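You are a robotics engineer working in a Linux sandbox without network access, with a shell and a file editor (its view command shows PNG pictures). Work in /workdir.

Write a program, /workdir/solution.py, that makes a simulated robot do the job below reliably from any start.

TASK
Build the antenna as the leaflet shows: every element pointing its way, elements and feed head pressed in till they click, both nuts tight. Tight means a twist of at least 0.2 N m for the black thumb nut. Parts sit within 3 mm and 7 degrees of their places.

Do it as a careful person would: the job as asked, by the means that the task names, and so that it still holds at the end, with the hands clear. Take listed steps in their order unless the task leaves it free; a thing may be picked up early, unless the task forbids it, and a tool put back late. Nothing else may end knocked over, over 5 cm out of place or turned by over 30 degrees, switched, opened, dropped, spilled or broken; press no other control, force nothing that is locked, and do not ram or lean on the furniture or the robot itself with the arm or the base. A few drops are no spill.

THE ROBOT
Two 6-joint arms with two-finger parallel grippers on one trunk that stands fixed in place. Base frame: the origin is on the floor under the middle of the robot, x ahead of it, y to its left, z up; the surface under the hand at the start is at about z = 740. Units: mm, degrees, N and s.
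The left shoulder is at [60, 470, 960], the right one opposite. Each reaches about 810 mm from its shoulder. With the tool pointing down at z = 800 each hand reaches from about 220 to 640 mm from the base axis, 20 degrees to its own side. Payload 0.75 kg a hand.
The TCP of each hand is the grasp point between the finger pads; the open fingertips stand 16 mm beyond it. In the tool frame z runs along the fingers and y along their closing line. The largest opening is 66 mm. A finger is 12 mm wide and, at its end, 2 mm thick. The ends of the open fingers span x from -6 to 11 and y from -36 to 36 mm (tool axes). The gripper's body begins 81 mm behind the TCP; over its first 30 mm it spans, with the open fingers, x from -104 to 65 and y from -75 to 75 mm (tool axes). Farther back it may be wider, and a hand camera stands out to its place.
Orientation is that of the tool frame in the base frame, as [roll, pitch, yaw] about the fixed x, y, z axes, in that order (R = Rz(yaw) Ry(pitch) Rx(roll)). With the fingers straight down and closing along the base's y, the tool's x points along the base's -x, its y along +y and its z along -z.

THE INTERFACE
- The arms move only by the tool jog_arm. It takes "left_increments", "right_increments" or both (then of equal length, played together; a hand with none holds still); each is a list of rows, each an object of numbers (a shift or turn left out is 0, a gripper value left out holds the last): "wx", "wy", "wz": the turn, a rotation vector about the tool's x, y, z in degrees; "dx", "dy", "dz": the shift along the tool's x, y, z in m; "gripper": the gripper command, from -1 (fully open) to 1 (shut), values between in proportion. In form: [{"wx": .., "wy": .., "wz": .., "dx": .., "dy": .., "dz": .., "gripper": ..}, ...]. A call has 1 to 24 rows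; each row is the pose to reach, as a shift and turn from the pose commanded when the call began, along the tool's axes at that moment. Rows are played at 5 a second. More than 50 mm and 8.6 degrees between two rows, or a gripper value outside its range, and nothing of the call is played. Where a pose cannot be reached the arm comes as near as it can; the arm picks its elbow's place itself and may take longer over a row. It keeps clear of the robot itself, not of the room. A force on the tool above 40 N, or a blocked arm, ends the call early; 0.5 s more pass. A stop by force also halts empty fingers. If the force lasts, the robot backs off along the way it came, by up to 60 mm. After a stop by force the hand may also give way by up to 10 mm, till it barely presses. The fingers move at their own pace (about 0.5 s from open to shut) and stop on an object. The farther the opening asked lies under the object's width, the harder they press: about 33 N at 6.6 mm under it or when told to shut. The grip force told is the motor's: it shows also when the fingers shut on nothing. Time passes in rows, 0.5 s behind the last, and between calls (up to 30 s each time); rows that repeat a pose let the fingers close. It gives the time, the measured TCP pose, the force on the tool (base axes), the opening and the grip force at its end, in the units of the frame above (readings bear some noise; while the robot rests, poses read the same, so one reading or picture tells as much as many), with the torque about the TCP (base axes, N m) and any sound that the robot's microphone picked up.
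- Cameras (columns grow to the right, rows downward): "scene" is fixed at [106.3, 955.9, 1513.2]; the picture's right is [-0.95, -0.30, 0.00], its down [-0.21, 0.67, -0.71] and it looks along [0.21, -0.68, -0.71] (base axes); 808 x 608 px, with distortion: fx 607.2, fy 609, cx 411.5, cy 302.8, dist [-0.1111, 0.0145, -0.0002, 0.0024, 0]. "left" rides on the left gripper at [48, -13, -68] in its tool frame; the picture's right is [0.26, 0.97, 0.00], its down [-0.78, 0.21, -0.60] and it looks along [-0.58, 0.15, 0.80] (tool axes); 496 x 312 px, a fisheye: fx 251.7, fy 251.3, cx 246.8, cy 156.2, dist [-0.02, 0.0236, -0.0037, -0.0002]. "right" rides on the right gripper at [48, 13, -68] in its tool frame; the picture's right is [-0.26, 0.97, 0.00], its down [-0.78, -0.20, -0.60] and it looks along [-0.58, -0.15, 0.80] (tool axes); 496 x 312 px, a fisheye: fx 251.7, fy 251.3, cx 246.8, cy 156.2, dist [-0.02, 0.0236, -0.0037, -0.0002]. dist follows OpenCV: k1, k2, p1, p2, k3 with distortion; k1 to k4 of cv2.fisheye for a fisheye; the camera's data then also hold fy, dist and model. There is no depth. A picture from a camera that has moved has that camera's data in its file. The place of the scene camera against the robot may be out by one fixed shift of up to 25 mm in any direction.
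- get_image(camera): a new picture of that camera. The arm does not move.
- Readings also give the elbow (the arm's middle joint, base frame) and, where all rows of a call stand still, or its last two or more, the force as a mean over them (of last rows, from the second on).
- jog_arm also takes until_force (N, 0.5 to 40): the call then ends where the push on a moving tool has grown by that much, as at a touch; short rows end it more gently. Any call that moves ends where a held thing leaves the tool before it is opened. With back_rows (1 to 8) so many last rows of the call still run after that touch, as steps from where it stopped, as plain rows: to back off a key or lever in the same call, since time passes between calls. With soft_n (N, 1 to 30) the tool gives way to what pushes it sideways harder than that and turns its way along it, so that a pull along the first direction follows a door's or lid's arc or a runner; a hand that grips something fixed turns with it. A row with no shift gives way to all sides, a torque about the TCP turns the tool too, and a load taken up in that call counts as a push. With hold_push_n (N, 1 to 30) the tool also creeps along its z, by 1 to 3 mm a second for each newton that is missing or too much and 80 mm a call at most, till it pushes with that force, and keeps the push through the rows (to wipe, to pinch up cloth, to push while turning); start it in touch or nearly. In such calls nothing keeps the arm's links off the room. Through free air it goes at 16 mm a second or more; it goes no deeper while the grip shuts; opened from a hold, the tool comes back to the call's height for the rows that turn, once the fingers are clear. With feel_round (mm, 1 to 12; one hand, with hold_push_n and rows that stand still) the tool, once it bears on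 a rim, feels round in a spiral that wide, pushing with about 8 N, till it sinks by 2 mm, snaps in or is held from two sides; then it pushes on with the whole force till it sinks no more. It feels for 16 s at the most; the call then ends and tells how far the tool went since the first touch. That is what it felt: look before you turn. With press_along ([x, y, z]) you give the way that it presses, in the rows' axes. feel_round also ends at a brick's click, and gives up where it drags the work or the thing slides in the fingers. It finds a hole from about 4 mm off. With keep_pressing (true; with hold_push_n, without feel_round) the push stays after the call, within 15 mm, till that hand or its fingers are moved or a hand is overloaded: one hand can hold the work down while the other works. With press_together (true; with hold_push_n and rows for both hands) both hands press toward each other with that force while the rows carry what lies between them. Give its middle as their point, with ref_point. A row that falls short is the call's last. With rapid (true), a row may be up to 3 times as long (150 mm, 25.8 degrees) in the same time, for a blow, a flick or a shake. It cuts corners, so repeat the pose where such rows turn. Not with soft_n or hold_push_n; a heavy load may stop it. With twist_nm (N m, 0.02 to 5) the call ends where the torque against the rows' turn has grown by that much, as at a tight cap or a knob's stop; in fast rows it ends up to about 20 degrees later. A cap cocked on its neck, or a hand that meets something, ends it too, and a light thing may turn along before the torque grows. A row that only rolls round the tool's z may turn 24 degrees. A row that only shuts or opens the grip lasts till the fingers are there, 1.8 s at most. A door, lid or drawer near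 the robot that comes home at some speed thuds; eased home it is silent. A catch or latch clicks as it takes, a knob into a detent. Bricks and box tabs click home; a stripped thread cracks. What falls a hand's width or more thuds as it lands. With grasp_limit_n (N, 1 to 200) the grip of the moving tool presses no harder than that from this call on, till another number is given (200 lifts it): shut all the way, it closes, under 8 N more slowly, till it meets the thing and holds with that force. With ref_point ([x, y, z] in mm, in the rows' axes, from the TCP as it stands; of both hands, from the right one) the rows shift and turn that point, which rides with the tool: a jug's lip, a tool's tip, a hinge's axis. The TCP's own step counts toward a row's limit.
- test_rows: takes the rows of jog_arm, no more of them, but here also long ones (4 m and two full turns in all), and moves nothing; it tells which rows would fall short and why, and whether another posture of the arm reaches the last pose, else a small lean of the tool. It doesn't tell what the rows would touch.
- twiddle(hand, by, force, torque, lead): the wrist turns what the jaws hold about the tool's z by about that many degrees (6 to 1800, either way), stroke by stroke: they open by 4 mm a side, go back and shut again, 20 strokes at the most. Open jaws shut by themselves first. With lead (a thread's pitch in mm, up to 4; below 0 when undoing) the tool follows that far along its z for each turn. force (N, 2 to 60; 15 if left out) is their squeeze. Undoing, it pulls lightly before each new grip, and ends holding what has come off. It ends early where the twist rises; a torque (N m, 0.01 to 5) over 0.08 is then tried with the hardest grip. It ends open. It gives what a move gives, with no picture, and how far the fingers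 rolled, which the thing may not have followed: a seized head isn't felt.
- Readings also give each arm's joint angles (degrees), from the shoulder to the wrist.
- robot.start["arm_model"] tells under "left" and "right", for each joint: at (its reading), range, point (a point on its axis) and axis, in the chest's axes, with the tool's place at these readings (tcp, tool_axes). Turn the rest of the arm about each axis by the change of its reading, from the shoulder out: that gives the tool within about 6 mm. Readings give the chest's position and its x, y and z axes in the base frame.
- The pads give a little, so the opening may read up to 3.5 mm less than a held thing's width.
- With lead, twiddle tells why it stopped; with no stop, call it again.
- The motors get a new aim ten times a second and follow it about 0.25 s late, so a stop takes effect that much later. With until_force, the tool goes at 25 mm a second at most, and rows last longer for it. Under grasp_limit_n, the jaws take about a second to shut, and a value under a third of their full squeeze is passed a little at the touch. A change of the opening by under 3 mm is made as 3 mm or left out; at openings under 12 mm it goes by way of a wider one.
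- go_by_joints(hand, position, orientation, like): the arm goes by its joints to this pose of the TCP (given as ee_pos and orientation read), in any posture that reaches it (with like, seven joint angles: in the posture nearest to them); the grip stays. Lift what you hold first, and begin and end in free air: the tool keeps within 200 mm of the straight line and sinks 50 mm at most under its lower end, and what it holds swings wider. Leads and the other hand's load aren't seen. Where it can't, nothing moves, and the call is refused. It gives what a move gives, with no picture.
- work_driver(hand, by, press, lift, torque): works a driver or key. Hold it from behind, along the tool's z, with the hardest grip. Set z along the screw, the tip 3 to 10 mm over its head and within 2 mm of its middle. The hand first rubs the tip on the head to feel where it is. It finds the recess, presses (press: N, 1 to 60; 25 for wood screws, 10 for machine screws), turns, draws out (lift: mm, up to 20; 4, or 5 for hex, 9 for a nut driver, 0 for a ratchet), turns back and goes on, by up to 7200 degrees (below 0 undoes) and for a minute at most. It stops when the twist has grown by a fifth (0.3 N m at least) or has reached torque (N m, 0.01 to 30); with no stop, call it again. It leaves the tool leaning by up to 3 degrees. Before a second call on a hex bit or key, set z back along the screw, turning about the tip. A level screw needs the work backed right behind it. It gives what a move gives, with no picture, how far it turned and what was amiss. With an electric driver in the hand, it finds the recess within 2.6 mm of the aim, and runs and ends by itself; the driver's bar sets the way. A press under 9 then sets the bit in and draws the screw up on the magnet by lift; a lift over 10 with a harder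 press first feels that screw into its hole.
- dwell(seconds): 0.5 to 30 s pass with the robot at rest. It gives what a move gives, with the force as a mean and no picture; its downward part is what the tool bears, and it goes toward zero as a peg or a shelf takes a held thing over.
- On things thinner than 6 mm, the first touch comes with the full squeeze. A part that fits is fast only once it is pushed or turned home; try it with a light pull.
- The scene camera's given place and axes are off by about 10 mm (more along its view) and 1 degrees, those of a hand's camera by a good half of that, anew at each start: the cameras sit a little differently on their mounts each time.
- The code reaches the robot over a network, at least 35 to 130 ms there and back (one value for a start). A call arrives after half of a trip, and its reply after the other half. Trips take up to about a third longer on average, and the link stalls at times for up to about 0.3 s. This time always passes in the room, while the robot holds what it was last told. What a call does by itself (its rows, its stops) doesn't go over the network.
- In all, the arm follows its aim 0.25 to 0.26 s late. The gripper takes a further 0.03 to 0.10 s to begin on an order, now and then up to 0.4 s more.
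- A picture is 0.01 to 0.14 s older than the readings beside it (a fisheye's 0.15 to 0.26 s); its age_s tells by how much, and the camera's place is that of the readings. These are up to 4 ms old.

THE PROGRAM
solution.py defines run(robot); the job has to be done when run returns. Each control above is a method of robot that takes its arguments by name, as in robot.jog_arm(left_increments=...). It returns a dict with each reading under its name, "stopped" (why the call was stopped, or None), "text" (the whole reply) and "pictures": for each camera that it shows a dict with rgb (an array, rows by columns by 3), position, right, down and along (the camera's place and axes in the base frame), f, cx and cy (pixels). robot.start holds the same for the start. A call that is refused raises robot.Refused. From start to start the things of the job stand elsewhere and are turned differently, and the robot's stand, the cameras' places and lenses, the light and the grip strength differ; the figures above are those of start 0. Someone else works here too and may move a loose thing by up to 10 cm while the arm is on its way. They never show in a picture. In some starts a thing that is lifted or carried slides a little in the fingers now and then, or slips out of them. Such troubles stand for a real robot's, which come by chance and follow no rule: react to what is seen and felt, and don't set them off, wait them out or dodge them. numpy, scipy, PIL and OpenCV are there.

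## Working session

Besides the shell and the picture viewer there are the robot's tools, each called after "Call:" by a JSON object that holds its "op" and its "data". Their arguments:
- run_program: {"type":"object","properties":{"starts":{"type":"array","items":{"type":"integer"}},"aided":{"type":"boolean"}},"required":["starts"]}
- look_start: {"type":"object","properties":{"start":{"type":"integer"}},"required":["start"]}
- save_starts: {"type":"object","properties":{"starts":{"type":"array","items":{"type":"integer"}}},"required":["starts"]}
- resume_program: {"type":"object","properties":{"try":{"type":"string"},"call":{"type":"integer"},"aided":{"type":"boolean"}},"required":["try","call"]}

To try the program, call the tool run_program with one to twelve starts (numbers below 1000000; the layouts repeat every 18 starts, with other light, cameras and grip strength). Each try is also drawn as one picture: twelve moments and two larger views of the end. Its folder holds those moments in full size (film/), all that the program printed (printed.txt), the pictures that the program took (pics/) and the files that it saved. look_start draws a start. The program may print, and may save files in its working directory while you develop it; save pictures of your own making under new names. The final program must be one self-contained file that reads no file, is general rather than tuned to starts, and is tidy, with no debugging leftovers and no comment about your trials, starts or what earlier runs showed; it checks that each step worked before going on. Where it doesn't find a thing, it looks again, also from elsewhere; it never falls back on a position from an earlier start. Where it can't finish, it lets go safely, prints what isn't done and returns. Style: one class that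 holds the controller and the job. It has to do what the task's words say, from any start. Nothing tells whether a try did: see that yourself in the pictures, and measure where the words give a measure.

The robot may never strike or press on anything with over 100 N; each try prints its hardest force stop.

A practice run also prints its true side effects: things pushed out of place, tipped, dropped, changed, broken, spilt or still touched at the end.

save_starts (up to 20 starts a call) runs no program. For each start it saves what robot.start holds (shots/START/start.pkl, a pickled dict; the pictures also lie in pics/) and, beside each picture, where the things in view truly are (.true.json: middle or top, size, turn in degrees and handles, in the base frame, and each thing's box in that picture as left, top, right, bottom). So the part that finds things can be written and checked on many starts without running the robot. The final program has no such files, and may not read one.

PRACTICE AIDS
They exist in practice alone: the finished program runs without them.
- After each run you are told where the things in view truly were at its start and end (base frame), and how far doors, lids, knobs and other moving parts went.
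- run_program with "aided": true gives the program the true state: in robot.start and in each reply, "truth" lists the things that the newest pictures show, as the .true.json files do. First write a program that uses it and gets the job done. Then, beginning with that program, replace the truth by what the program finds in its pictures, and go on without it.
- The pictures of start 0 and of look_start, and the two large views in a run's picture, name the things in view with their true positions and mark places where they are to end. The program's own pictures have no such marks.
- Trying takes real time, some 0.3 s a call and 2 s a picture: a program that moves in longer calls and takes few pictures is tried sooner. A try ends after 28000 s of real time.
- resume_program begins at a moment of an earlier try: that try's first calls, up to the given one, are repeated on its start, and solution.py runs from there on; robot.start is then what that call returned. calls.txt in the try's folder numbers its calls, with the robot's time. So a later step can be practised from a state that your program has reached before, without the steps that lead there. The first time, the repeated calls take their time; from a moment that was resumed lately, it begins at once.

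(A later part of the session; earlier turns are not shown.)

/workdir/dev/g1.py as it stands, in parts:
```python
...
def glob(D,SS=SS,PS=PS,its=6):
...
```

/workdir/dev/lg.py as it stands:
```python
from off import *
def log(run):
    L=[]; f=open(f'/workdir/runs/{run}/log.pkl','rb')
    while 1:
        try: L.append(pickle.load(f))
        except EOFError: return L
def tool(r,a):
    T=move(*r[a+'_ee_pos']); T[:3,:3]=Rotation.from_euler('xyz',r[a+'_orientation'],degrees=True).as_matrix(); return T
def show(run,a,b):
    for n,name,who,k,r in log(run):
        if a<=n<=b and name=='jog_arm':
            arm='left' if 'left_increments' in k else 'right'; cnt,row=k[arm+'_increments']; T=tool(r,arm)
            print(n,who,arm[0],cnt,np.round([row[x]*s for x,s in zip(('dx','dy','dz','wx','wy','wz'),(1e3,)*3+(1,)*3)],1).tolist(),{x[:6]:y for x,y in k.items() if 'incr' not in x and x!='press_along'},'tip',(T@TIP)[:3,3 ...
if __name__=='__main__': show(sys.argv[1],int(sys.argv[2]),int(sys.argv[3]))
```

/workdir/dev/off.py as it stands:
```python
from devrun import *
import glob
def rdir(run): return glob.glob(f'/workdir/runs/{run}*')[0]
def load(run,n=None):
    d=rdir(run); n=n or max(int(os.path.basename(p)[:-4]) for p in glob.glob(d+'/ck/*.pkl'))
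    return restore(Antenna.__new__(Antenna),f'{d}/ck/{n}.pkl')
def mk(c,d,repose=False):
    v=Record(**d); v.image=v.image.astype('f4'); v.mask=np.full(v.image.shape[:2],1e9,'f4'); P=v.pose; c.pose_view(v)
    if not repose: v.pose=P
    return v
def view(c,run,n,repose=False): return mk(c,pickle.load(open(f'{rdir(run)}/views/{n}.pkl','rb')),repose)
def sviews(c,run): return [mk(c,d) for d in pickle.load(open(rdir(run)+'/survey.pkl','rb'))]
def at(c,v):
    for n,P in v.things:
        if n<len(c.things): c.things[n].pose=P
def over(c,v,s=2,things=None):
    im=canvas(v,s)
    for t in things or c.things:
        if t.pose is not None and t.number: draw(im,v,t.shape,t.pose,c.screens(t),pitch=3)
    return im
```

View /workdir/v/a.png

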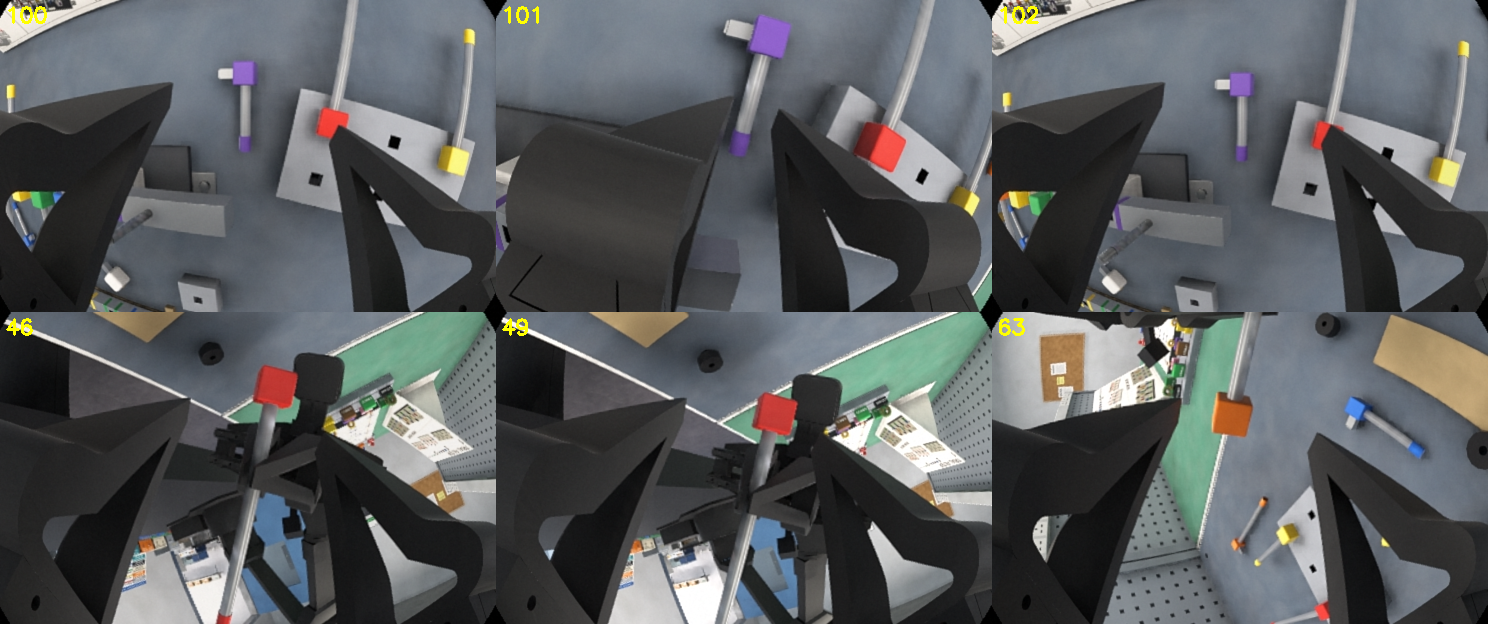

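```bash
cd /workdir/dev; export OMP_NUM_THREADS=1 OPENBLAS_NUM_THREADS=1; python3 - <<'E'
from lg import *
F=[]
for d in sorted(glob.glob('/workdir/runs/040_*')+glob.glob('/workdir/runs/036_*')):
    run=os.path.basename(d)
    for n,name,who,k,r in log(run):
        if name=='jog_arm' and who=='follow' and len(k)==1:
            arm='left' if 'left_increments' in k else 'right'
            if k[arm+'_increments'][0]==2:
                f=norm(r[arm+'_contact_force']); F.append(f)
                if f>20: print(run[2:],n,round(f),end='; ')
print(); print(len(F),np.percentile(F,[50,90,99,99.9]).round(1))
E
cd ../runs; for r in 040_start102 040_start106; do grep -v trace $r/notes.txt | grep -B5 -A4 "no free way" | cut -c1-190; done; for r in 040_start105 040_start116 040_start99 040_start103; do grep -v trace $r/notes.txt | grep -B4 -A5 "cannot be" | cut -c1-150; echo; done
```

```text
6_start57 1129 20; 6_start59 1280 22; 6_start59 1281 20; 6_start59 1282 23; 6_start59 1283 22; 6_start62 999 27; 6_start62 1000 33; 6_start62 1001 33; 6_start62 1002 32; 6_start62 1021 22; 6_start62 1022 26; 6_start62 1023 29; 6_start62 1024 36; 6_start62 1218 24; 0_start103 605 22; 0_start103 606 29; 0_start103 607 35; 0_start103 640 26; 0_start116 311 23; 0_start116 312 24; 0_start78 1018 21; 0_start78 1021 20; 
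7225 [ 4.2  9.5 15.5 26.9]
 #832 route red element3 20.4 l w18 p[0.0, 0.0, 0.0] z[0.5, 0.0, -0.87] y[0.0, -1.0, 0.0] 
  v105 confirm True [1.4, 0.0, -1.9, 0.0, -4.0, -0.6] head -1.0 flat 0.92/71 free 0.94 last 0.92/71
  v106 confirm True [-1.1, -0.3, 1.0, 0.0, 3.8, 1.0] head -0.2 flat 0.88/143 free 0.88 last 0.96/71
  #843 grip left 16.9 moved [0.5, 0.1, 0.1, -0.0, 0.1, -0.3]
 #844 route red element3 2.0 l w18 p[-0.3, -0.0, 0.0] z[0.5, -0.0, -0.87] y[0.0, -1.0, 0.0] 
!! the left arm finds no free way
   lift [-1. -2. 71.]
 #845 route red element3 2.0 l w18 p[-0.3, -0.0, 0.0] z[0.5, -0.0, -0.87] y[0.0, -1.0, 0.0] 
   #846 jog_arm stopped in row 23 (left hand): the held thing left the tool
!! the left arm was stopped: stopped in row 23 (left hand): the held thing left the tool; the commanded pose is now the measured one
   press held calls 2 [-0.3  0.1 -1.6] SNAP [5,0,14][2,2,17]
  v126 inspect [0.3, 0.5, 0.2, 0.0, 0.2, 0.1] sc 0.82/141
== ck 1061 step 12 orange element t=2131 real=2312 cpu=144 view=126
 #1061 route yellow element6 48.3 r w8 p[30.2, -0.7, 0.2] z[0.71, 0.68, -0.18] y[0.0, 0.3, 1.0] l w8 p[70.0, -4.0, -6.9] z[0.0, -0.5, -0.87] y[0.0, 0.9, -0.5] r w8 p[42.0, 8.0, -0.0] z[0.0, 
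  v127 confirm True [0.7, 0.8, -0.9, 0.0, 0.5, -2.6] head -0.3 flat 0.83/85 free 0.83 last 0.83/84
!! the right arm finds no free way
 #1065 route yellow element6 47.3 r w28 p[1.5, 2.6, -6.0] z[0.5, 0.87, -0.0] y[0.0, -0.0, -1.0] l w8 p[42.0, -2.1, 7.7] z[0.0, -0.26, 0.97] y[0.0, 1.0, 0.3] r w8 p[70.0, 8.0, -0.0] z[0.0, 1.
  v128 confirm True [0.2, -0.6, -0.6, -0.0, -0.8, 1.8] head 0.1 flat 0.90/92 free 0.91 last 0.90/92
  v129 confirm True [-0.5, -0.3, 0.1, -0.0, 0.0, -0.1] head 0.5 flat 0.78/193 free 0.78 last 0.74/101
  #1079 grip right 27.9 moved [0.5, 0.0, 0.3, 0.1, 0.0, 0.0]
 #873 route orange element5 22.4 l w8 p[32.0, 3.7, -0.0] z[0.26, 0.97, -0.0] y[0.0, -0.0, -1.0] r w8 p[54.0, -6.9, 4.0] z[0.0, -0.87, 0.5] y[0.0, -0.5
  v116 confirm False [-0.4, -2.1, -0.9, 180.0, 1.2, 0.8] head 0.7 flat 0.73/97 free 0.72 last 0.73/97
 #876 route orange element5 21.2 l w8 p[42.0, -4.8, 1.3] z[0.0, -0.97, 0.26] y[0.0, -0.3, -1.0] r w8 p[70.0, 7.7, 2.1] z[0.0, 0.97, 0.26] y[0.0, -0.3,
  v117 confirm False [-0.2, -2.9, -1.3, -180.0, -2.0, -0.9] head 0.4 flat 0.92/136 free 0.91 last 0.91/136
!! the orange element cannot be brought to its place
 #880 route orange element5 22.4 l w8 p[32.0, 3.7, -0.0] z[0.26, 0.97, -0.0] y[0.0, -0.0, -1.0] r w8 p[54.0, -6.9, 4.0] z[0.0, -0.87, 0.5] y[0.0, -0.5
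  v118 confirm False [0.3, -4.6, -1.9, -0.0, -0.7, 2.1] head 0.5 flat 0.83/99 free 0.82 last 0.83/99
 #884 route orange element5 22.5 l w8 p[31.0, 4.8, -1.3] z[0.0, 0.97, -0.26] y[0.0, -0.3, -1.0] r w8 p[54.0, -7.7, -2.1] z[0.0, -0.97, -0.26] y[0.0, 0
  v119 confirm True [1.1, 2.5, 1.5, 0.0, 0.6, -1.4] head 0.9 flat 0.92/99 free 0.92 last 0.92/99
  v120 confirm True [-1.0, 2.4, 0.0, 0.0, 0.2, -1.0] head 0.6 flat 0.90/211 free 0.90 last 0.89/113

  v81 confirm False [-2.3, -0.5, 0.5, -2.2, 2.3, 26.3] head 17.0 flat 0.33/46 free 0.44 last 0.44/52
  search white feed head19 ...
  search white feed head19 [248.5, 206.9, 750.9, 90.0, -0.0, -161.3]
  v86 confirm False [-138.2, -214.2, 5.3, -22.3, -120.0, 115.8] head -0.1 flat 0.24/126 free 0.65 last 0.64/44
!! the white feed head cannot be brought to its place
 #359 route red element3 25.2 l w8 p[70.0, 5.0, -0.0] z[0.0, 1.0, -0.0] y[0.0, 0.0, 1.0] r w8 p[45.2, -1.4, 5.4] z[0.5, -0.22, 0.84] y[0.0, -1.0, -0.3
  v87 confirm True [1.0, 1.7, -0.4, -0.0, 0.1, -0.5] head -0.2 flat 0.89/141 free 0.90 last 0.89/141
  v88 confirm True [-0.2, -0.7, 0.2, 0.0, 0.0, 0.2] head 0.5 flat 0.91/234 free 0.91 last 0.96/93
  #370 grip left 6.5 moved [-0.0, 0.9, -0.0, -0.5, 0.1, 0.2]
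 #371 route red element3 22.4 l w8 p[70.1, 5.2, -0.0] z[-0.0, 1.0, -0.0] y[0.0, 0.0, 1.0] r w8 p[45.2, -1.4, 5.4] z[0.5, -0.22, 0.84] y[0.0, -1.0, -0.

  #145 grip left 6.6 moved [0.1, -0.1, 0.4, -0.0, -0.1, 0.1]
  relocated True [578.0, 543.3, 749.4, -90.0, 3.4, 135.0]
  relocate white feed head19 [567.8, 391.9, 750.8, 90.0, -0.0, 93.9]
  v36 confirm False [0.1, 0.2, -0.6, -180.0, 0.0, -1.0] head -0.0 flat 0.66/60 free 0.73 last 0.66/60
!! the white feed head cannot be brought to its place
  relocate white feed head19 [567.2, 392.0, 751.0, -90.0, 0.0, 93.3]
  v37 confirm True [0.0, 0.0, 0.5, -0.0, -0.5, -0.0] head -0.0 flat 0.69/60 free 0.72 last 0.69/60
  v38 confirm True [-0.3, 0.3, -0.2, -0.0, -0.5, -0.0] head -0.4 flat 0.70/149 free 0.72 last 0.71/89
  #166 grip left 20.7 moved [-1.4, -0.3, -0.1, 0.2, -0.3, 0.1]
  relocated True [330.7, 215.6, 751.0, -90.0, -0.0, 67.0]

 #1392 route yellow element7 23.1 r w18 p[-0.0, -4.3, -2.5] z[0.0, 0.87, 0.5] y[1.0, -0.0, 0.0] l w18 p[0.0, 0.0, -3.0] z[0.0, 0.0, -1.0] y[0.0, -1.0,
  v192 confirm False [-4.5, 1.3, -0.0, 90.2, -1.1, -3.9] head 10.0 flat 0.56/88 free 0.56 last 0.54/88
 #1397 route yellow element7 21.1 l w18 p[1.5, 0.0, -2.6] z[0.5, 0.0, -0.87] y[0.0, 1.0, 0.0] r w8 p[42.0, -7.7, 2.1] z[0.0, -0.97, 0.26] y[0.0, 0.3, 
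  v193 confirm False [4.4, 0.3, 1.3, -90.1, 1.4, 3.9] head 12.0 flat 0.79/98 free 0.80 last 0.80/98
!! the yellow element cannot be brought to its place
 #1402 route yellow element7 23.1 r w18 p[-0.0, -4.3, -2.5] z[0.0, 0.87, 0.5] y[1.0, -0.0, 0.0] l w18 p[0.0, 0.0, -3.0] z[0.0, 0.0, -1.0] y[0.0, -1.0,
  v194 confirm False [-4.6, 0.2, -0.1, 90.1, -2.4, -5.0] head 11.4 flat 0.59/84 free 0.60 last 0.59/84
 #1407 route yellow element7 23.1 l w18 p[1.5, 0.0, -2.6] z[0.5, 0.0, -0.87] y[0.0, 1.0, 0.0] r w8 p[42.0, -7.7, 2.1] z[0.0, -0.97, 0.26] y[0.0, 0.3, 
  v195 confirm False [4.7, -0.1, -0.1, -90.1, 2.4, 5.1] head 12.0 flat 0.84/98 free 0.84 last 0.84/98
 #1412 route yellow element7 23.1 r w18 p[-0.0, -4.3, -2.5] z[0.0, 0.87, 0.5] y[1.0, -0.0, 0.0] l w18 p[0.0, 0.0, -3.0] z[0.0, 0.0, -1.0] y[0.0, -1.0,
```

```bash
cd /workdir; ls; wc -l src/*.py; cat src/h_ctl.py
```

```text
cache
dev
pics
runs
shots
solution.py
src
start0
v
    88 src/a_geo.py
    90 src/b_shape.py
   131 src/c_models.py
   145 src/d_see.py
    95 src/e_kin.py
   238 src/f_find.py
   190 src/g_plan.py
   205 src/h_ctl.py
   370 src/i_look.py
   157 src/j_route.py
   389 src/k_skill.py
   164 src/l_job.py
  2262 total

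class Antenna:
    """The controller and the job. A step that goes wrong raises RuntimeError, and the job takes it up again."""

    def __init__(self, robot):
        self.robot = robot
        self.arms = [Record(name=name, side=side, errors=USUAL_ERRORS, sightings=[], lead=np.zeros(6), masks={},
                            gain=None, load=None, parked=False) for name, side in (('left', 1), ('right', -1))]
        self.things, self.tried, self.snapped, self.dice = [], None, False, np.random.default_rng(0)
        self.add('robot', robot_base(), 'black', np.eye(4))
        self.boom = self.add('lower boom', lower_boom(), 'many')
        for colour in COLOURS:
            self.add_parts('element', colour, element(colour), 2)
        self.add_parts('spacer', 'brass', spacer('brass'))
        self.add_parts('spacer', 'white', spacer('white'))
        self.add_parts('upper boom', 'many', upper_boom())
        self.add_parts('nut', 'black', thumb_nut(), 2)
        self.add_parts('feed head', 'white', feed_head())
        self.steps = self.leaflet_steps()
        self.read(robot.start)
        for arm in self.arms:
            picture = robot.start['pictures'][arm.name]
            arm.mount = inv(arm.tool @ TIP) @ frame(picture['position'], picture['along'], picture['right'])

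    def add(self, kind, shape, paint, pose=None, loose=False, **more):
        self.things.append(Record(number=len(self.things), kind=kind, shape=shape, paint=paint, pose=pose, loose=loose, **more))
        return self.things[-1]

    def add_parts(self, kind, paint, shape, count=1):
        same, alike, resting = attitudes(kind, shape)
        for _ in range(count):
            self.add(kind, shape, paint, loose=True, same=same, alike=alike, resting=resting, grasps=make_grasps(kind, shape),
                     last_seen=None, vain_searches=0)

    def other(self, arm):
        return self.arms[arm is self.arms[0]]

    def holder(self, thing):
        return next((arm for arm in self.arms if arm.load is thing), None)

    # ------------------------------------------------------------ moving

    def read(self, reply):
        self.reply = reply
        self.snapped |= bool(re.search('heard.*(snap|click)', reply['text']))
        for arm in self.arms:
            arm.tool = move(*reply[arm.name + '_ee_pos'])
            arm.tool[:3, :3] = Rotation.from_euler('xyz', reply[arm.name + '_orientation'], degrees=True).as_matrix()
            arm.opening = reply[arm.name + '_gripper_width']
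            self.take_readings(arm, solve_joints(arm.side, arm.tool))
        return reply

    @staticmethod
    def take_readings(arm, readings):
        arm.readings = readings
        arm.joints = readings + joint_errors(arm.side, readings, arm.errors)
        arm.pose = links(arm.side, arm.joints)[-1] @ TIP
        if arm.load:
            arm.load.pose = arm.pose @ inv(arm.grasp['pose'])

    def jog(self, arm, steps, opening=None, **options):
        """Plays steps (mm and degrees) from the commanded pose of the tool."""
        rows = [dict(zip(('dx', 'dy', 'dz', 'wx', 'wy', 'wz'), (step * [.001, .001, .001, 1, 1, 1]).tolist()))
                for step in np.asarray(steps, float)]
        if opening is not None:
            rows = [dict(row, gripper=float(np.clip(1 - 2 * opening / OPEN, -1, 1))) for row in rows]
        try:
            return self.read(self.robot.jog_arm(**{arm.name + '_increments': rows}, **options))
        except self.robot.Refused as refusal:
            raise RuntimeError(f'a move of the {arm.name} arm was refused: {refusal}') from refusal

    def follow(self, arm, path, opening=None, extra=0., **until):
        """Leads the joints through true angles, one set a row, aiming each ahead by as much as friction holds it back.
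        until: what is to end the move early. Tells whether that came about."""
        reached, lead, aims = arm.readings, np.clip(arm.lead, -FRICTION, FRICTION), [arm.readings + arm.lead]
        for target in path - joint_errors(arm.side, path, arm.errors):
            moving = abs(target - reached) > .02
            lead, reached = np.where(moving, np.sign(target - reached) * FRICTION, lead), np.where(moving, target, reached)
            aims.append(reached + lead * (1 + extra))
        poses = links(arm.side, aims - SAG)[-1]
        far, turned = gap(poses[:-1], poses[1:])
        counts = np.maximum(far / 44, turned / 7.8).astype(int) + 1
        aims = np.vstack([aims[0], *[np.linspace(a, b, n + 1)[1:] for a, b, n in zip(aims, aims[1:], counts)], aims[-1]])
        poses = links(arm.side, aims - SAG)[-1]
        for first in range(0, len(poses) - 1, 24):
            last = min(first + 24, len(poses) - 1)
            stopped = self.jog(arm, to_step(inv(poses[first]) @ poses[first + 1:last + 1]), opening, **until)['stopped']
            far, turned = gap(arm.tool, poses[last])
            if stopped or not until and (far > 40 or turned > 9):
                pressing = not stopped and norm(self.reply[arm.name + '_contact_force']) > 18
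                arm.lead = aims[last] - arm.readings if pressing else SAG
                if until:
                    return True
                raise RuntimeError(f'the {arm.name} arm was stopped: {stopped or "it fell short"}')
        arm.lead = lead
        return False

    def bear(self, arm, path, forces, **until):
        """Follows a path while the hand bears straight down on something with some forces, one a row."""
        path = path - np.outer(forces, give(arm.side, arm.joints))
        stopped = self.follow(arm, path, **until)
        arm.lead = arm.lead + (path[-1] - arm.joints) * (not stopped)
        return stopped

    def line(self, arm, goal, opening=None, pace=12.):
        """Moves the fingertips straight to a pose, easing in."""
        far, turned = gap(arm.pose, goal)
        shares = np.linspace(0, 1, int(max(far / pace, turned / 4) + 2.5))[1:]
        path = solve_joints(arm.side, between(arm.pose, goal, np.sin(shares * np.pi / 2)) @ inv(TIP))
        if leeway(path).min() < -4:
            raise RuntimeError(f'the {arm.name} arm cannot reach that far')
        self.follow(arm, path, opening)

    def settle(self, arm, goal, tolerances, point=(0, 0, 0)):
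        """Nudges the joints until a point that rides with the hand is where it is when the hand is at the goal.
        tolerances: along and about the room's axes. Joints that need not turn back for it do most of the work.
        Where the hand meets something, it gives up and takes back the nudges that went into pressing."""
        stuck, owed, best, idle = np.zeros(6), np.zeros(6), np.inf, 0
        for _ in range(14):
            poses = links(arm.side, arm.joints + np.r_[np.zeros((1, 6)), np.eye(6) / 10])[-1] @ TIP
            errors = np.c_[apply(poses, point) - apply(goal, point), to_step(poses @ inv(goal))[:, 3:]] / tolerances
            if abs(errors[0]).max() < 1:
                return True
            idle = idle + 1 if abs(norm(errors[0]) - best) < .15 * best else 0
            best = best if idle else norm(errors[0])
            if idle > 2:
                break
            slopes, effort = (errors[1:] - errors[0]).T * 10, np.full(6, .5)
            for _ in range(2):
                change = -np.linalg.solve(slopes.T @ slopes + np.diag(effort), slopes.T @ errors[0])
                effort = np.where(change * arm.lead < 0, 40 * FRICTION, .5)
            change = np.where(abs(change) * norm(slopes, axis=0) > .25, .85 * change, 0)
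            before, extra = arm.joints, np.where(change * arm.lead < 0, -CAUTION, .3 * (stuck * change > 0))
            self.follow(arm, (arm.joints + change)[None], extra=extra)
            stuck = np.where((arm.joints - before) * change < .25 * change ** 2, change, 0)
            owed = np.where((stuck != 0) | (change == 0), owed + stuck + extra * arm.lead, 0)
        arm.lead = arm.lead + owed
        self.follow(arm, arm.joints[None])
        return False

    def sweep(self, arm, stations, opening=None, pace=32.):
        """Moves by the joints through stations of true angles."""
        path = joint_path(arm.side, [arm.joints, *stations], pace)
        self.follow(arm, np.vstack([path[1:-1], path[-1] + (path[-2] - path[-1]) * np.array([[.45], [.15], [0]])]), opening)


    def surroundings(self, arm, *apart, hands=True):
        """Points on all that an arm has to keep clear of."""
        other = self.other(arm)
        bodies = [(thing.shape, thing.pose) for thing in self.things
                  if thing.pose is not None and thing is not arm.load and thing not in apart]
        bodies += [(hand_shape(other.side, round(other.opening)), other.pose)] * hands
        return np.vstack([apply(pose, shape.cloud) for shape, pose in bodies])

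    @staticmethod
    def room(arm, pose, points, opening=None):
        """How far a hand at a pose, and what it holds, keep from the points and from the bench."""
        bodies = [(hand_shape(arm.side, round(opening or arm.opening)), pose)]
        if arm.load:
            bodies.append((arm.load.shape, pose @ inv(arm.grasp['pose'])))
        return min(min(clearance(shape, place, points), headroom(shape, place)) for shape, place in bodies)

    def travel(self, arm, goal, opening=None):
        """Moves by the joints to a pose, round whatever is in the way."""
        def joints_at(pose):
            return np.clip(solve_joints(arm.side, pose @ inv(TIP)), LOWEST + 1, HIGHEST - 1)

        def trouble(index):
            poses = links(arm.side, joint_path(arm.side, [arm.joints, *ways[index]], 10))[-1] @ TIP
            steps = np.arange(len(poses))
            needed = np.minimum(15, np.minimum(ends[0] - 2 + 2 * steps, ends[1] - 2 + 2 * steps[::-1]))
            margin = body_room(arm.side, poses, widest)
            cost = 2 * max(0, min(22, margin[0], margin[-1]) - margin.min())
            for step in np.argsort(poses[:, 2, 3]):
                room = self.room(arm, poses[step], points, widest)
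                cost += max(0, needed[step] - room) ** 2 / 5
                if cost > 60 or room < min(3, needed[step]):
                    return np.inf
            return cost

        def exits(pose):
            poses = [move(z=height) @ pose for height in (0, 40, 100, 170)]
            return [joints_at(pose) for pose in poses + [pose @ move(z=-back) for back in (60, 130) if lean(pose) > 15]]

        points, widest, end = self.surroundings(arm), max(arm.opening, opening or 0), joints_at(goal)
        ends = [self.room(arm, pose, points, widest) for pose in (arm.pose, goal)]
        ways = [[end]]
        for first, last in itertools.product(exits(arm.pose), exits(goal)):
            middle = links(arm.side, (first + last) / 2)[-1] @ TIP
            ways.append([first, last, end])
            ways += [[first, joints_at(placed(middle, (x, middle[1, 3], z))), last, end] for x, z in ((380, 950), (420, 1030))]
        lengths = np.array([norm(np.diff([arm.joints, *way], axis=0), axis=1).sum() / 25 for way in ways])
        index = cheapest(lengths, trouble)[1]
        if index is None:
            raise RuntimeError(f'the {arm.name} arm finds no free way')
        arm.parked = False
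        self.sweep(arm, ways[index], opening)

    def park(self, arm):
        if not arm.parked:
            self.travel(arm, move(280, 540 * arm.side, 1000) @ DOWN)
            arm.parked = True

    def set_fingers(self, arm, opening):
        self.jog(arm, np.zeros((3, 6)), opening)
```

```bash
cd /workdir; cat src/k_skill.py
```

```text
    # ------------------------------------------------------------ handling parts

    def grip(self, arm, thing, grasp):
        """Shuts the fingers and checks that they have the part. The pads set it straight but for their own plane."""
        off = to_step(inv(thing.pose @ grasp['pose']) @ arm.pose)
        grasp['pose'] = grasp['pose'] @ to_pose(off * [1, 0, 1, 0, 1, 0])
        self.set_fingers(arm, SHUT)
        if not grasp['width'] - 4.5 < arm.opening < grasp['width'] + 3.5:
            self.set_fingers(arm, max(arm.opening, grasp['width']) + GAPE)
            self.line(arm, arm.pose @ move(z=-STANDOFF))
            self.other(arm).examined = 0
            raise RuntimeError(f'the {arm.name} hand missed the {thing.paint} {thing.kind}')
        arm.load, arm.grasp, arm.misses, arm.examined, self.snapped = thing, grasp, 0, 0, False

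    def release(self, arm):
        """Opens the fingers a little and draws the hand back."""
        arm.load = None
        self.set_fingers(arm, arm.grasp['width'] + GAPE)
        self.line(arm, arm.pose @ move(z=-STANDOFF))

    def check_load(self, arm):
        if arm.load and arm.opening < arm.grasp['width'] - 4.8 - .2 * max(0, arm.grasp['width'] - 8):
            thing, arm.load = arm.load, None
            self.lose(thing)
            raise RuntimeError(f'the {thing.paint} {thing.kind} slipped out of the {arm.name} hand')

    def close_in(self, arm, thing, grasp):
        """Brings the open fingers round a part."""
        goal = thing.pose @ grasp['pose']
        self.line(arm, goal @ move(z=-20), grasp['width'] + GAPE)
        self.settle(arm, goal @ move(z=-20), [1.5, 1.5, 2.5, 1.5, 1.5, 1.5])
        self.line(arm, goal @ move(z=-1), pace=6)
        self.settle(arm, goal, [1, 1, .7, 1.5, 1.5, 1.5])

    @staticmethod
    def ways_out(thing, start, points):
        """Ways for a hand that starts at a pose to raise a part: straight up, or after drawing it from under something.
        The long boom may have to be swung round under that thing before it can be drawn out."""
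        along = unit(thing.pose[:3, np.ptp(thing.shape.corners, axis=0).argmax()] * [1, 1, 0] + 1e-6)
        draws = [(0, 0, course) for course in [*apply(turn('z', np.arange(0, 360, 30)), along), -start[:3, 2]]]
        roof = points[distance(thing.shape, apply(inv(move(z=40) @ thing.pose), points)) < 0]
        if thing.kind == 'upper boom' and len(roof):
            draws += itertools.product((25, 50), range(-64, 65, 6), (along, -along))
        pivot = move(*(roof.mean(0) if len(roof) else start[:3, 3]))
        yield [move(z=STANDOFF) @ start]
        for up, length, (first, swing, course) in itertools.product((7, 16, 30), (25, 50, 90, 140, 170, 220), draws):
            about = pivot @ turn('z', swing) @ inv(pivot)
            raised, begun, drawn = move(*np.outer(course, (0, first, first + length))) @ move(z=up) @ start
            yield [raised, *[begun, about @ begun] * (swing != 0), about @ drawn, move(z=STANDOFF) @ about @ drawn]

    def way_out(self, arm, thing, start, width):
        """The best way to raise a part: out of a hole or off a stud, then from under what is above it. None if none is free."""
        points, hand = self.nearby(arm, thing, thing.pose), hand_shape(arm.side, round(width))
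        free = next((up for up in range(0, 80, 4) if clearance(thing.shape, move(z=up) @ thing.pose, points, 0) > -2), 0)
        ways, held = list(self.ways_out(thing, move(z=free) @ start, points)), inv(start) @ thing.pose

        def trouble(index):
            corners = np.array([move(z=free) @ start, *ways[index], move(z=60) @ ways[index][-1]])
            cost = strain(arm.side, corners[1:-1], width).max() / 3
            if cost == np.inf or abs(np.diff(solve_joints(arm.side, corners @ inv(TIP)), axis=0)).max() > 150:
                return np.inf
            for a, b in list(zip(corners, corners[1:]))[::-1]:
                for pose in between(a, b, np.linspace(1, 0, int(np.dot(gap(a, b), (1, 3)) / 7) + 1, False)):
                    needed = min(6, np.dot(gap(corners[0], pose), (1, 3)) / 4 - 4)
                    lack = max(0, needed - min(clearance(hand, pose, points, 6), clearance(thing.shape, pose @ held, points, 6)))
                    cost += lack ** 2 / 20
                    if lack > 7:
                        return np.inf
            return cost
        index = cheapest(np.array([gap(start, way[-1])[0] / 60 for way in ways]), trouble, len(ways))[1]
        return None if index is None else ways[index]

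    def lift_out(self, arm):
        for pose in self.way_out(arm, arm.load, arm.pose, arm.opening) or [move(z=STANDOFF) @ arm.pose]:
            self.line(arm, pose, pace=8)
        self.check_load(arm)

    @staticmethod
    def shun(thing, grasp, cost, far=12, turned=25):
        """Makes a grasp, and those like it, less attractive."""
        thing.grasps['cost'] += cost * (np.array(gap(thing.grasps['pose'], grasp['pose'])).T < (far, turned)).all(1)

    def pick(self, arm, thing, grasp, stance):
        """Picks a part up, unless it turns out to lie otherwise than was thought."""
        self.tried, like = (thing, grasp), thing.pose @ stance['pose']
        if grasp['cost'] < 12 and not self.way_out(arm, thing, like, grasp['width']):
            return self.shun(thing, grasp, 12, 30, 40)
        middle = (like[:3, 3] + apply(thing.pose, thing.shape.middle if thing.kind == 'upper boom' else (0, 0, 0))) / 2
        views = self.look_at([arm], middle, 190, like @ turn('x', 20 * arm.side), thing)
        if views and not self.confirm(thing, views):
            return
        pose = thing.pose @ stance['pose'] @ move(z=-STANDOFF)
        wide = min(self.room(arm, pose, self.surroundings(arm), OPEN), body_room(arm.side, pose[None], OPEN)[0] - 15) > 8
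        self.park(self.other(arm))
        self.travel(arm, pose, OPEN if wide else stance['width'] + GAPE)
        if self.confirm(thing, views + [self.look(arm)]):
            self.close_in(arm, thing, stance)
            self.grip(arm, thing, grasp)
            self.lift_out(arm)
            if stance['width'] > grasp['width']:
                self.examine(arm)

    def hand_over(self, giver, grasp):
        """Passes a part to the other hand, unless it turns out to sit otherwise than was thought."""
        thing, taker, self.tried = giver.load, self.other(giver), (giver.load, grasp)
        pose = self.meeting(giver, thing, giver.grasp, grasp, self.surroundings(giver, hands=False))[1]
        if gap(pose, thing.pose)[0] > 3 or gap(pose, thing.pose)[1] > 3:
            self.park(taker)
            self.travel(giver, pose @ giver.grasp['pose'])
            self.check_load(giver)
        self.travel(taker, thing.pose @ grasp['pose'] @ move(z=-STANDOFF), min(OPEN, grasp['width'] + 35))
        if self.measure_load(giver, self.look(taker)):
            self.close_in(taker, thing, grasp)
            self.grip(taker, thing, grasp)
            self.release(giver)
            self.park(giver)
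            self.check_load(taker)

    def fetch(self, thing, goals, mounting=True):
        """Gets a part into a hand that can set it at one of the goals. Gives that arm and that goal."""
        self.empty_hands(thing)
        for _ in range(12):
            if thing.pose is None:
                self.search(thing)
            route, holder = self.route(thing, goals, mounting), self.holder(thing)
            if not route.holds:
                if not (mounting and (self.relocate(thing, lambda: self.route(thing, goals).cost) or self.poke(thing))):
                    break
            elif not holder:
                self.pick(route.holds[0][0], thing, route.holds[0][1], route.stance)
            elif len(route.holds) > 1:
                self.hand_over(holder, route.holds[1][1])
            else:
                return holder, route.goal
        raise RuntimeError(f'the {thing.paint} {thing.kind} cannot be brought to its place')

    def poke(self, thing):
        """Swings an element that is out of reach round, with a long one for a stick. Tells whether there was a way to."""
        swing = thing.kind == 'element' and not self.holder(thing) and self.swinging(thing)
        if not swing:
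            return False
        self.empty_hands()
        sticks = [other for other in self.things if other.kind == 'element' and other.loose and other.pose is not None]
        best = Record(cost=HOPELESS, stick=None)
        for stick, arm in itertools.product([stick for stick in sticks if stick is not thing][:4], self.arms):
            costs, check = self.taking(arm, stick, stick.grasps)
            cost, index = cheapest(costs + 20 * (1 - stick.grasps['pose'][:, 0, 2]), lambda k: check(k)[0]
                                   + self.sweeping(arm, stick, stick.grasps[k], swing)[0], 20)
            if cost < best.cost:
                best = Record(cost=cost, stick=stick, arm=arm, grasp=stick.grasps[index].copy(), stance=check(index)[1])
        if best.stick:
            self.pick(best.arm, best.stick, best.grasp, best.stance)
            if best.arm.load:
                self.push_along(best.arm, swing)
        return bool(best.stick)

    def push_along(self, arm, swing):
        self.examine(arm)
        path = self.sweeping(arm, arm.load, arm.grasp, swing)[1]
        if path is None:
            raise RuntimeError(f'the stick has shifted in the {arm.name} hand')
        self.travel(arm, path[0])
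        self.check_load(arm)
        swing.thing.pose = swing.pose
        for pose in path[1:]:
            self.line(arm, pose, pace=6)
        self.empty_hands()
        self.lose(swing.thing)
        self.search(swing.thing)

    def free_places(self, thing):
        """Poses in which a part may be laid on the bench; first those that are handy and need little tilting."""
        holder, ways = self.holder(thing), thing.resting
        if holder:
            ways = np.concatenate([ways, [np.eye(4), placed(DOWN @ inv(holder.grasp['pose']), 0)]])
        x, y, yaw = (axis.ravel() for axis in np.meshgrid(np.arange(-215, 120, 45), np.arange(-600, 300, 50), np.arange(0, 360, 45)))
        spots = self.boom.pose @ move(x, y, FLOOR) @ turn('z', yaw + 22 * (y % 100 > 0))
        poses = (spots[:, None] @ move(*-thing.shape.middle * [1, 1, 0]) @ ways).reshape(-1, 4, 4)
        poses = move(z=-headroom(thing.shape, poses)) @ poses
        for rest in self.things:
            if (rest.kind, thing.kind) == ('rest', 'upper boom'):
                spots = rest.pose @ move(0, np.arange(-40, 41, 20), 10) @ turn('z', np.array([[0], [180]]))
                poses = np.concatenate([poses, (spots[:, :, None] @ move(*-thing.shape.middle) @ thing.resting).reshape(-1, 4, 4)])
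        poses = poses[self.vacant(apply(poses, thing.shape.corners[::5]), ()).all(1)]
        middles = apply(poses, thing.shape.middle)
        costs = (norm(middles[:, :2] - (340, 80), axis=1) + 8 * np.maximum(middles[:, 2] - TABLE, 20) + self.dice.uniform(0, 250, len(poses))
                 + 4 * angle_between(poses[:, 2, :3], thing.pose[2, :3]) * (holder is None))
        points = self.surroundings(self.arms[0], thing, hands=False)
        low, room = points[points[:, 2] < TABLE + 50], 8 if thing.kind == 'upper boom' else 20
        return (pose for pose in poses[np.argsort(costs)]
                if clearance(thing.shape, pose, low[low[:, 2] > TABLE + headroom(thing.shape, pose) + 2], room) >= room
                and not self.roofing(thing, pose, points))

    def relocate(self, thing, prospect=float, bound=HOPELESS):
        """Lays a part down elsewhere, if there is a place for which prospect() gives a cost under a bound."""
        def with_drops(poses):
            return (move(z=np.array([2.5, 7, 14]))[:, None] @ poses).reshape(-1, 4, 4)
        places, options, holder, pose = self.free_places(thing), [], self.holder(thing), thing.pose
        for _ in range(40):
            goals = np.array(list(itertools.islice(places, 8)))
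            if len(options) > 3 or not len(goals):
                break
            route = self.route(thing, with_drops(goals), False)
            if route.holds:
                thing.pose = self.bedded(thing, route.goal, 20)
                if holder:
                    holder.load = None
                cost = prospect()
                options += [(route.cost + cost, thing.pose)] * bool(cost < bound)
                thing.pose = pose
                if holder:
                    holder.load = thing
        if options:
            self.lay_down(*self.fetch(thing, with_drops(min(options, key=lambda option: option[0])[1]), False))
        return bool(options)

    def empty_hands(self, apart=None):
        for arm in self.arms:
            if arm.load and arm.load is not apart and not self.relocate(arm.load):
                raise RuntimeError(f'the {arm.name} hand finds no place to lay its part down')

    def lay_down(self, arm, goal):
        pose = goal @ arm.grasp['pose']
        self.park(self.other(arm))
        self.travel(arm, move(z=25) @ pose)
        self.check_load(arm)
        self.line(arm, move(z=2) @ pose, pace=6)
        self.settle(arm, pose, [4, 4, .8, 2, 2, 3])
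        thing = arm.load
        self.release(arm)
        thing.pose = self.bedded(thing, goal, 20)

    # ------------------------------------------------------------ mounting parts

    def aim(self, arm, step, twist, height, tolerances=(.5, .5, 2.2, 1.2, 1.2, 1.2)):
        """Holds a part at a height above its place. twist: which of its like ways round it is to take.
        Gives the pose that the part is to have, as the hand's camera sees it."""
        thing = arm.load
        foot = (0, thing.shape.middle[1], thing.shape.corners[:, 2].min())
        self.park(self.other(arm))
        self.travel(arm, move(z=height + 14) @ step.base.pose @ step.place @ twist @ arm.grasp['pose'])
        for above in (height + 4, height):
            self.check_load(arm)
            view = self.look(arm)
            if not self.measure_load(arm, view):
                raise RuntimeError(f'the {thing.paint} {thing.kind} has shifted in the {arm.name} hand')
            site = self.site(view, step)
            pose = move(z=above) @ site @ twist @ arm.grasp['pose']
            self.line(arm, pose, pace=5)
            self.settle(arm, pose, tolerances, apply(inv(twist @ arm.grasp['pose']), foot))
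        return site

    def feel_in(self, arm, force):
        """Lowers a part with a force, feeling round for its hole or its stud."""
        down = -arm.tool[2, :3]
        self.line(arm, move(z=-1) @ arm.pose)
        if not self.jog(arm, np.zeros((5, 6)), hold_push_n=force, press_along=down.tolist(), feel_round=3)['stopped']:
            self.jog(arm, np.outer((2, 4, 6, 8), np.r_[down, 0, 0, 0]), until_force=.5)     # a stop sets the command back
        arm.lead = SAG

    def press(self, arm, forces):
        """Presses straight down with one force after the other, until something is heard to snap in."""
        for last, force in zip((3, *forces), forces):
            if self.snapped or self.bear(arm, arm.joints, np.linspace(last, force, 4)[[1, 2, 3, 3]], until_force=38):
                break
        self.bear(arm, arm.joints, [-1])

    @staticmethod
    def offset(site, thing):
        """How far a part is beside a place, and how far above it."""
        middle = thing.shape.middle * [0, 1, 0]
        x, y, z = apply(inv(site) @ thing.pose, middle) - middle
        return np.hypot(x, y), z

    def give_up_try(self, arm, trouble):
        self.check_load(arm)
        arm.misses += 1
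        self.lift_out(arm)
        self.examine(arm)
        raise RuntimeError(f'the {arm.load.paint} {arm.load.kind} {trouble}')

    def plug_in(self, arm, step, twist):
        """Presses an element or the feed head into its square hole until it snaps."""
        thing = arm.load
        height = HOVER - thing.shape.corners[:, 2].min() - step.place[2, 3]
        site = self.aim(arm, step, twist, height)
        self.snapped = False
        self.feel_in(arm, 12)
        beside, above = self.offset(site, thing)
        if beside < 3.5 and above < height - 6:
            self.press(arm, (16, 26))
        if not self.snapped and (beside > 3.5 or not -6 < min(above, self.offset(site, thing)[1]) < 6):
            self.give_up_try(arm, 'did not go into its hole')
        self.release(arm)
        thing.pose = site @ twist
        if not self.snapped:
            self.thumb(arm, thing)
        if not self.snapped:
            raise RuntimeError(f'the {thing.paint} {thing.kind} did not snap in')

    def thumb(self, arm, thing):
        """Presses on the top of a part with the shut fingers, which hold more than their grip on it does."""
        pose = thing.pose @ arm.grasp['pose']
        corner = np.clip(-20 * pose[2, 0], -4.5, 4.5)       # where a leaning fingertip touches
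        pose = placed(pose, apply(thing.pose, (0, 0, thing.shape.corners[:, 2].max()))) @ move(-corner)
        self.line(arm, move(z=12) @ pose, SHUT)
        self.settle(arm, move(z=8) @ pose, [.7, .7, 2, 2, 2, 3])
        self.line(arm, move(z=1) @ pose, pace=4)
        self.press(arm, (8, 16, 26, 33, 36))
        self.line(arm, move(z=10) @ pose, pace=6)
        self.line(arm, arm.pose @ move(z=-STANDOFF), arm.grasp['width'] + GAPE)

    @staticmethod
    def over_stud(step, thing):
        """The height above its place at which a part just clears the stud."""
        return BOOM_TOP + STUD_TOP + HOVER - thing.shape.corners[:, 2].min() - (step.base.pose @ step.place)[2, 3]

    def slip_on(self, arm, step, twist):
        """Lowers a spacer or a nut over its stud, or the upper boom over both."""
        thing = arm.load
        height = self.over_stud(step, thing)
        site = self.aim(arm, step, twist, height, (.5, .5, 2, .4, 1, .15) if thing.kind == 'upper boom' else (.5, .5, 2.2, 1.2, 1.2, 3))
        for _ in range(4):
            self.feel_in(arm, 9)
            beside, above = self.offset(site, thing)
            if beside > 4.5 or above < step.proud - 4:
                break
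            if above < step.proud + 2.5:
                return self.release(arm)
            self.line(arm, move(z=above + 1.5) @ site @ twist @ arm.grasp['pose'])
        self.give_up_try(arm, 'did not go on')

    def stroke(self, seat):
        """The arm that can turn a nut farthest in one stroke, and the poses of its hand along that stroke, a row apart.
        Upright, the hand turns about the wrist's axis; where that is out of reach, it leans and swings round the nut."""
        options = []
        for arm, tilt in itertools.product(self.arms, range(-32, 33, 8)):
            poses = (seat @ turn('z', -np.arange(0, 540, 7.5)) @ move(z=3 + abs(tilt) / 15) @ DOWN
                     @ turn('y', tilt) @ move(0 if tilt else TIP[0, 3], 0, 5))
            joints = solve_joints(arm.side, poses @ inv(TIP))
            for first, count in itertools.product(range(48), range(7, 24, 2)):
                some = joints[first:first + count]
                if leeway(some).min() > 3 and abs(np.diff(some, axis=0)).max() < 20:
                    cost = abs(tilt) / 4 - count + 2 * crowding(leeway(some).min(), 3, 15)
                    options.append((cost, arm, poses[first:first + count]))
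        if not options:
            raise RuntimeError('neither hand can turn the nut')
        return min(options, key=lambda option: option[0])[1:]

    def wring(self, arm, path, idle):
        """Turns a seated nut on in small steps, to well beyond the twist that is asked for. Tells whether it got tight.
        idle: the twist that is read while the nut runs freely."""
        twists = [0.]
        while len(twists) < 13 and twists[-1] < 1.5 * TIGHT:
            self.follow(arm, (arm.joints + (path[1] - path[0]) / 3)[None])
            twists.append(self.reply[arm.name + '_moment'][2] - idle)
        return max(twists) > 1.1 * TIGHT

    def tighten(self, step):
        """Screws a nut down stroke by stroke, bearing lightly on it, until it is seen to be down and felt to be tight."""
        nut, seat = step.thing, step.base.pose @ step.place
        arm, poses = self.stroke(seat)
        path, idling, seated, tight = solve_joints(arm.side, poses @ inv(TIP)), [], False, False
        self.park(self.other(arm))
        self.travel(arm, poses[0] @ move(z=-STANDOFF), NUT_WIDTH + 20)
        self.line(arm, poses[0])
        for _ in range(int(THREAD * 60 / len(poses)) + 8):
            self.settle(arm, poses[0], [1.2, 1.2, 2, 2, 2, 5])
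            self.set_fingers(arm, SHUT)
            gone = arm.opening < NUT_WIDTH - 5
            if seated:
                seated, tight = False, self.wring(arm, path, np.median(idling or [.06]))
            elif not gone:
                seated = self.bear(arm, path[1:] - path[0] + arm.joints, [4], twist_nm=.15)
                idling += [self.reply[arm.name + '_moment'][2]] * (not seated)
            self.set_fingers(arm, NUT_WIDTH + 20)
            self.follow(arm, path[gap(poses, arm.pose)[1].argmin()::-1])
            if tight:
                nut.pose = fit([self.look(arm)], nut.shape, seat, [1, 1, 3, 1, 1, 1], self.screens(nut), (6, 4, 2, 1.5)).pose
                tight = self.offset(seat, nut)[1] < 1.6
            if tight or gone:
                break
        self.line(arm, arm.pose @ move(z=-STANDOFF))
        if gone:
            nut.loose = True
            self.lose(nut)
        if gone or not tight:
            raise RuntimeError('the nut has come off its stud' if gone else 'the nut is not tight')
```

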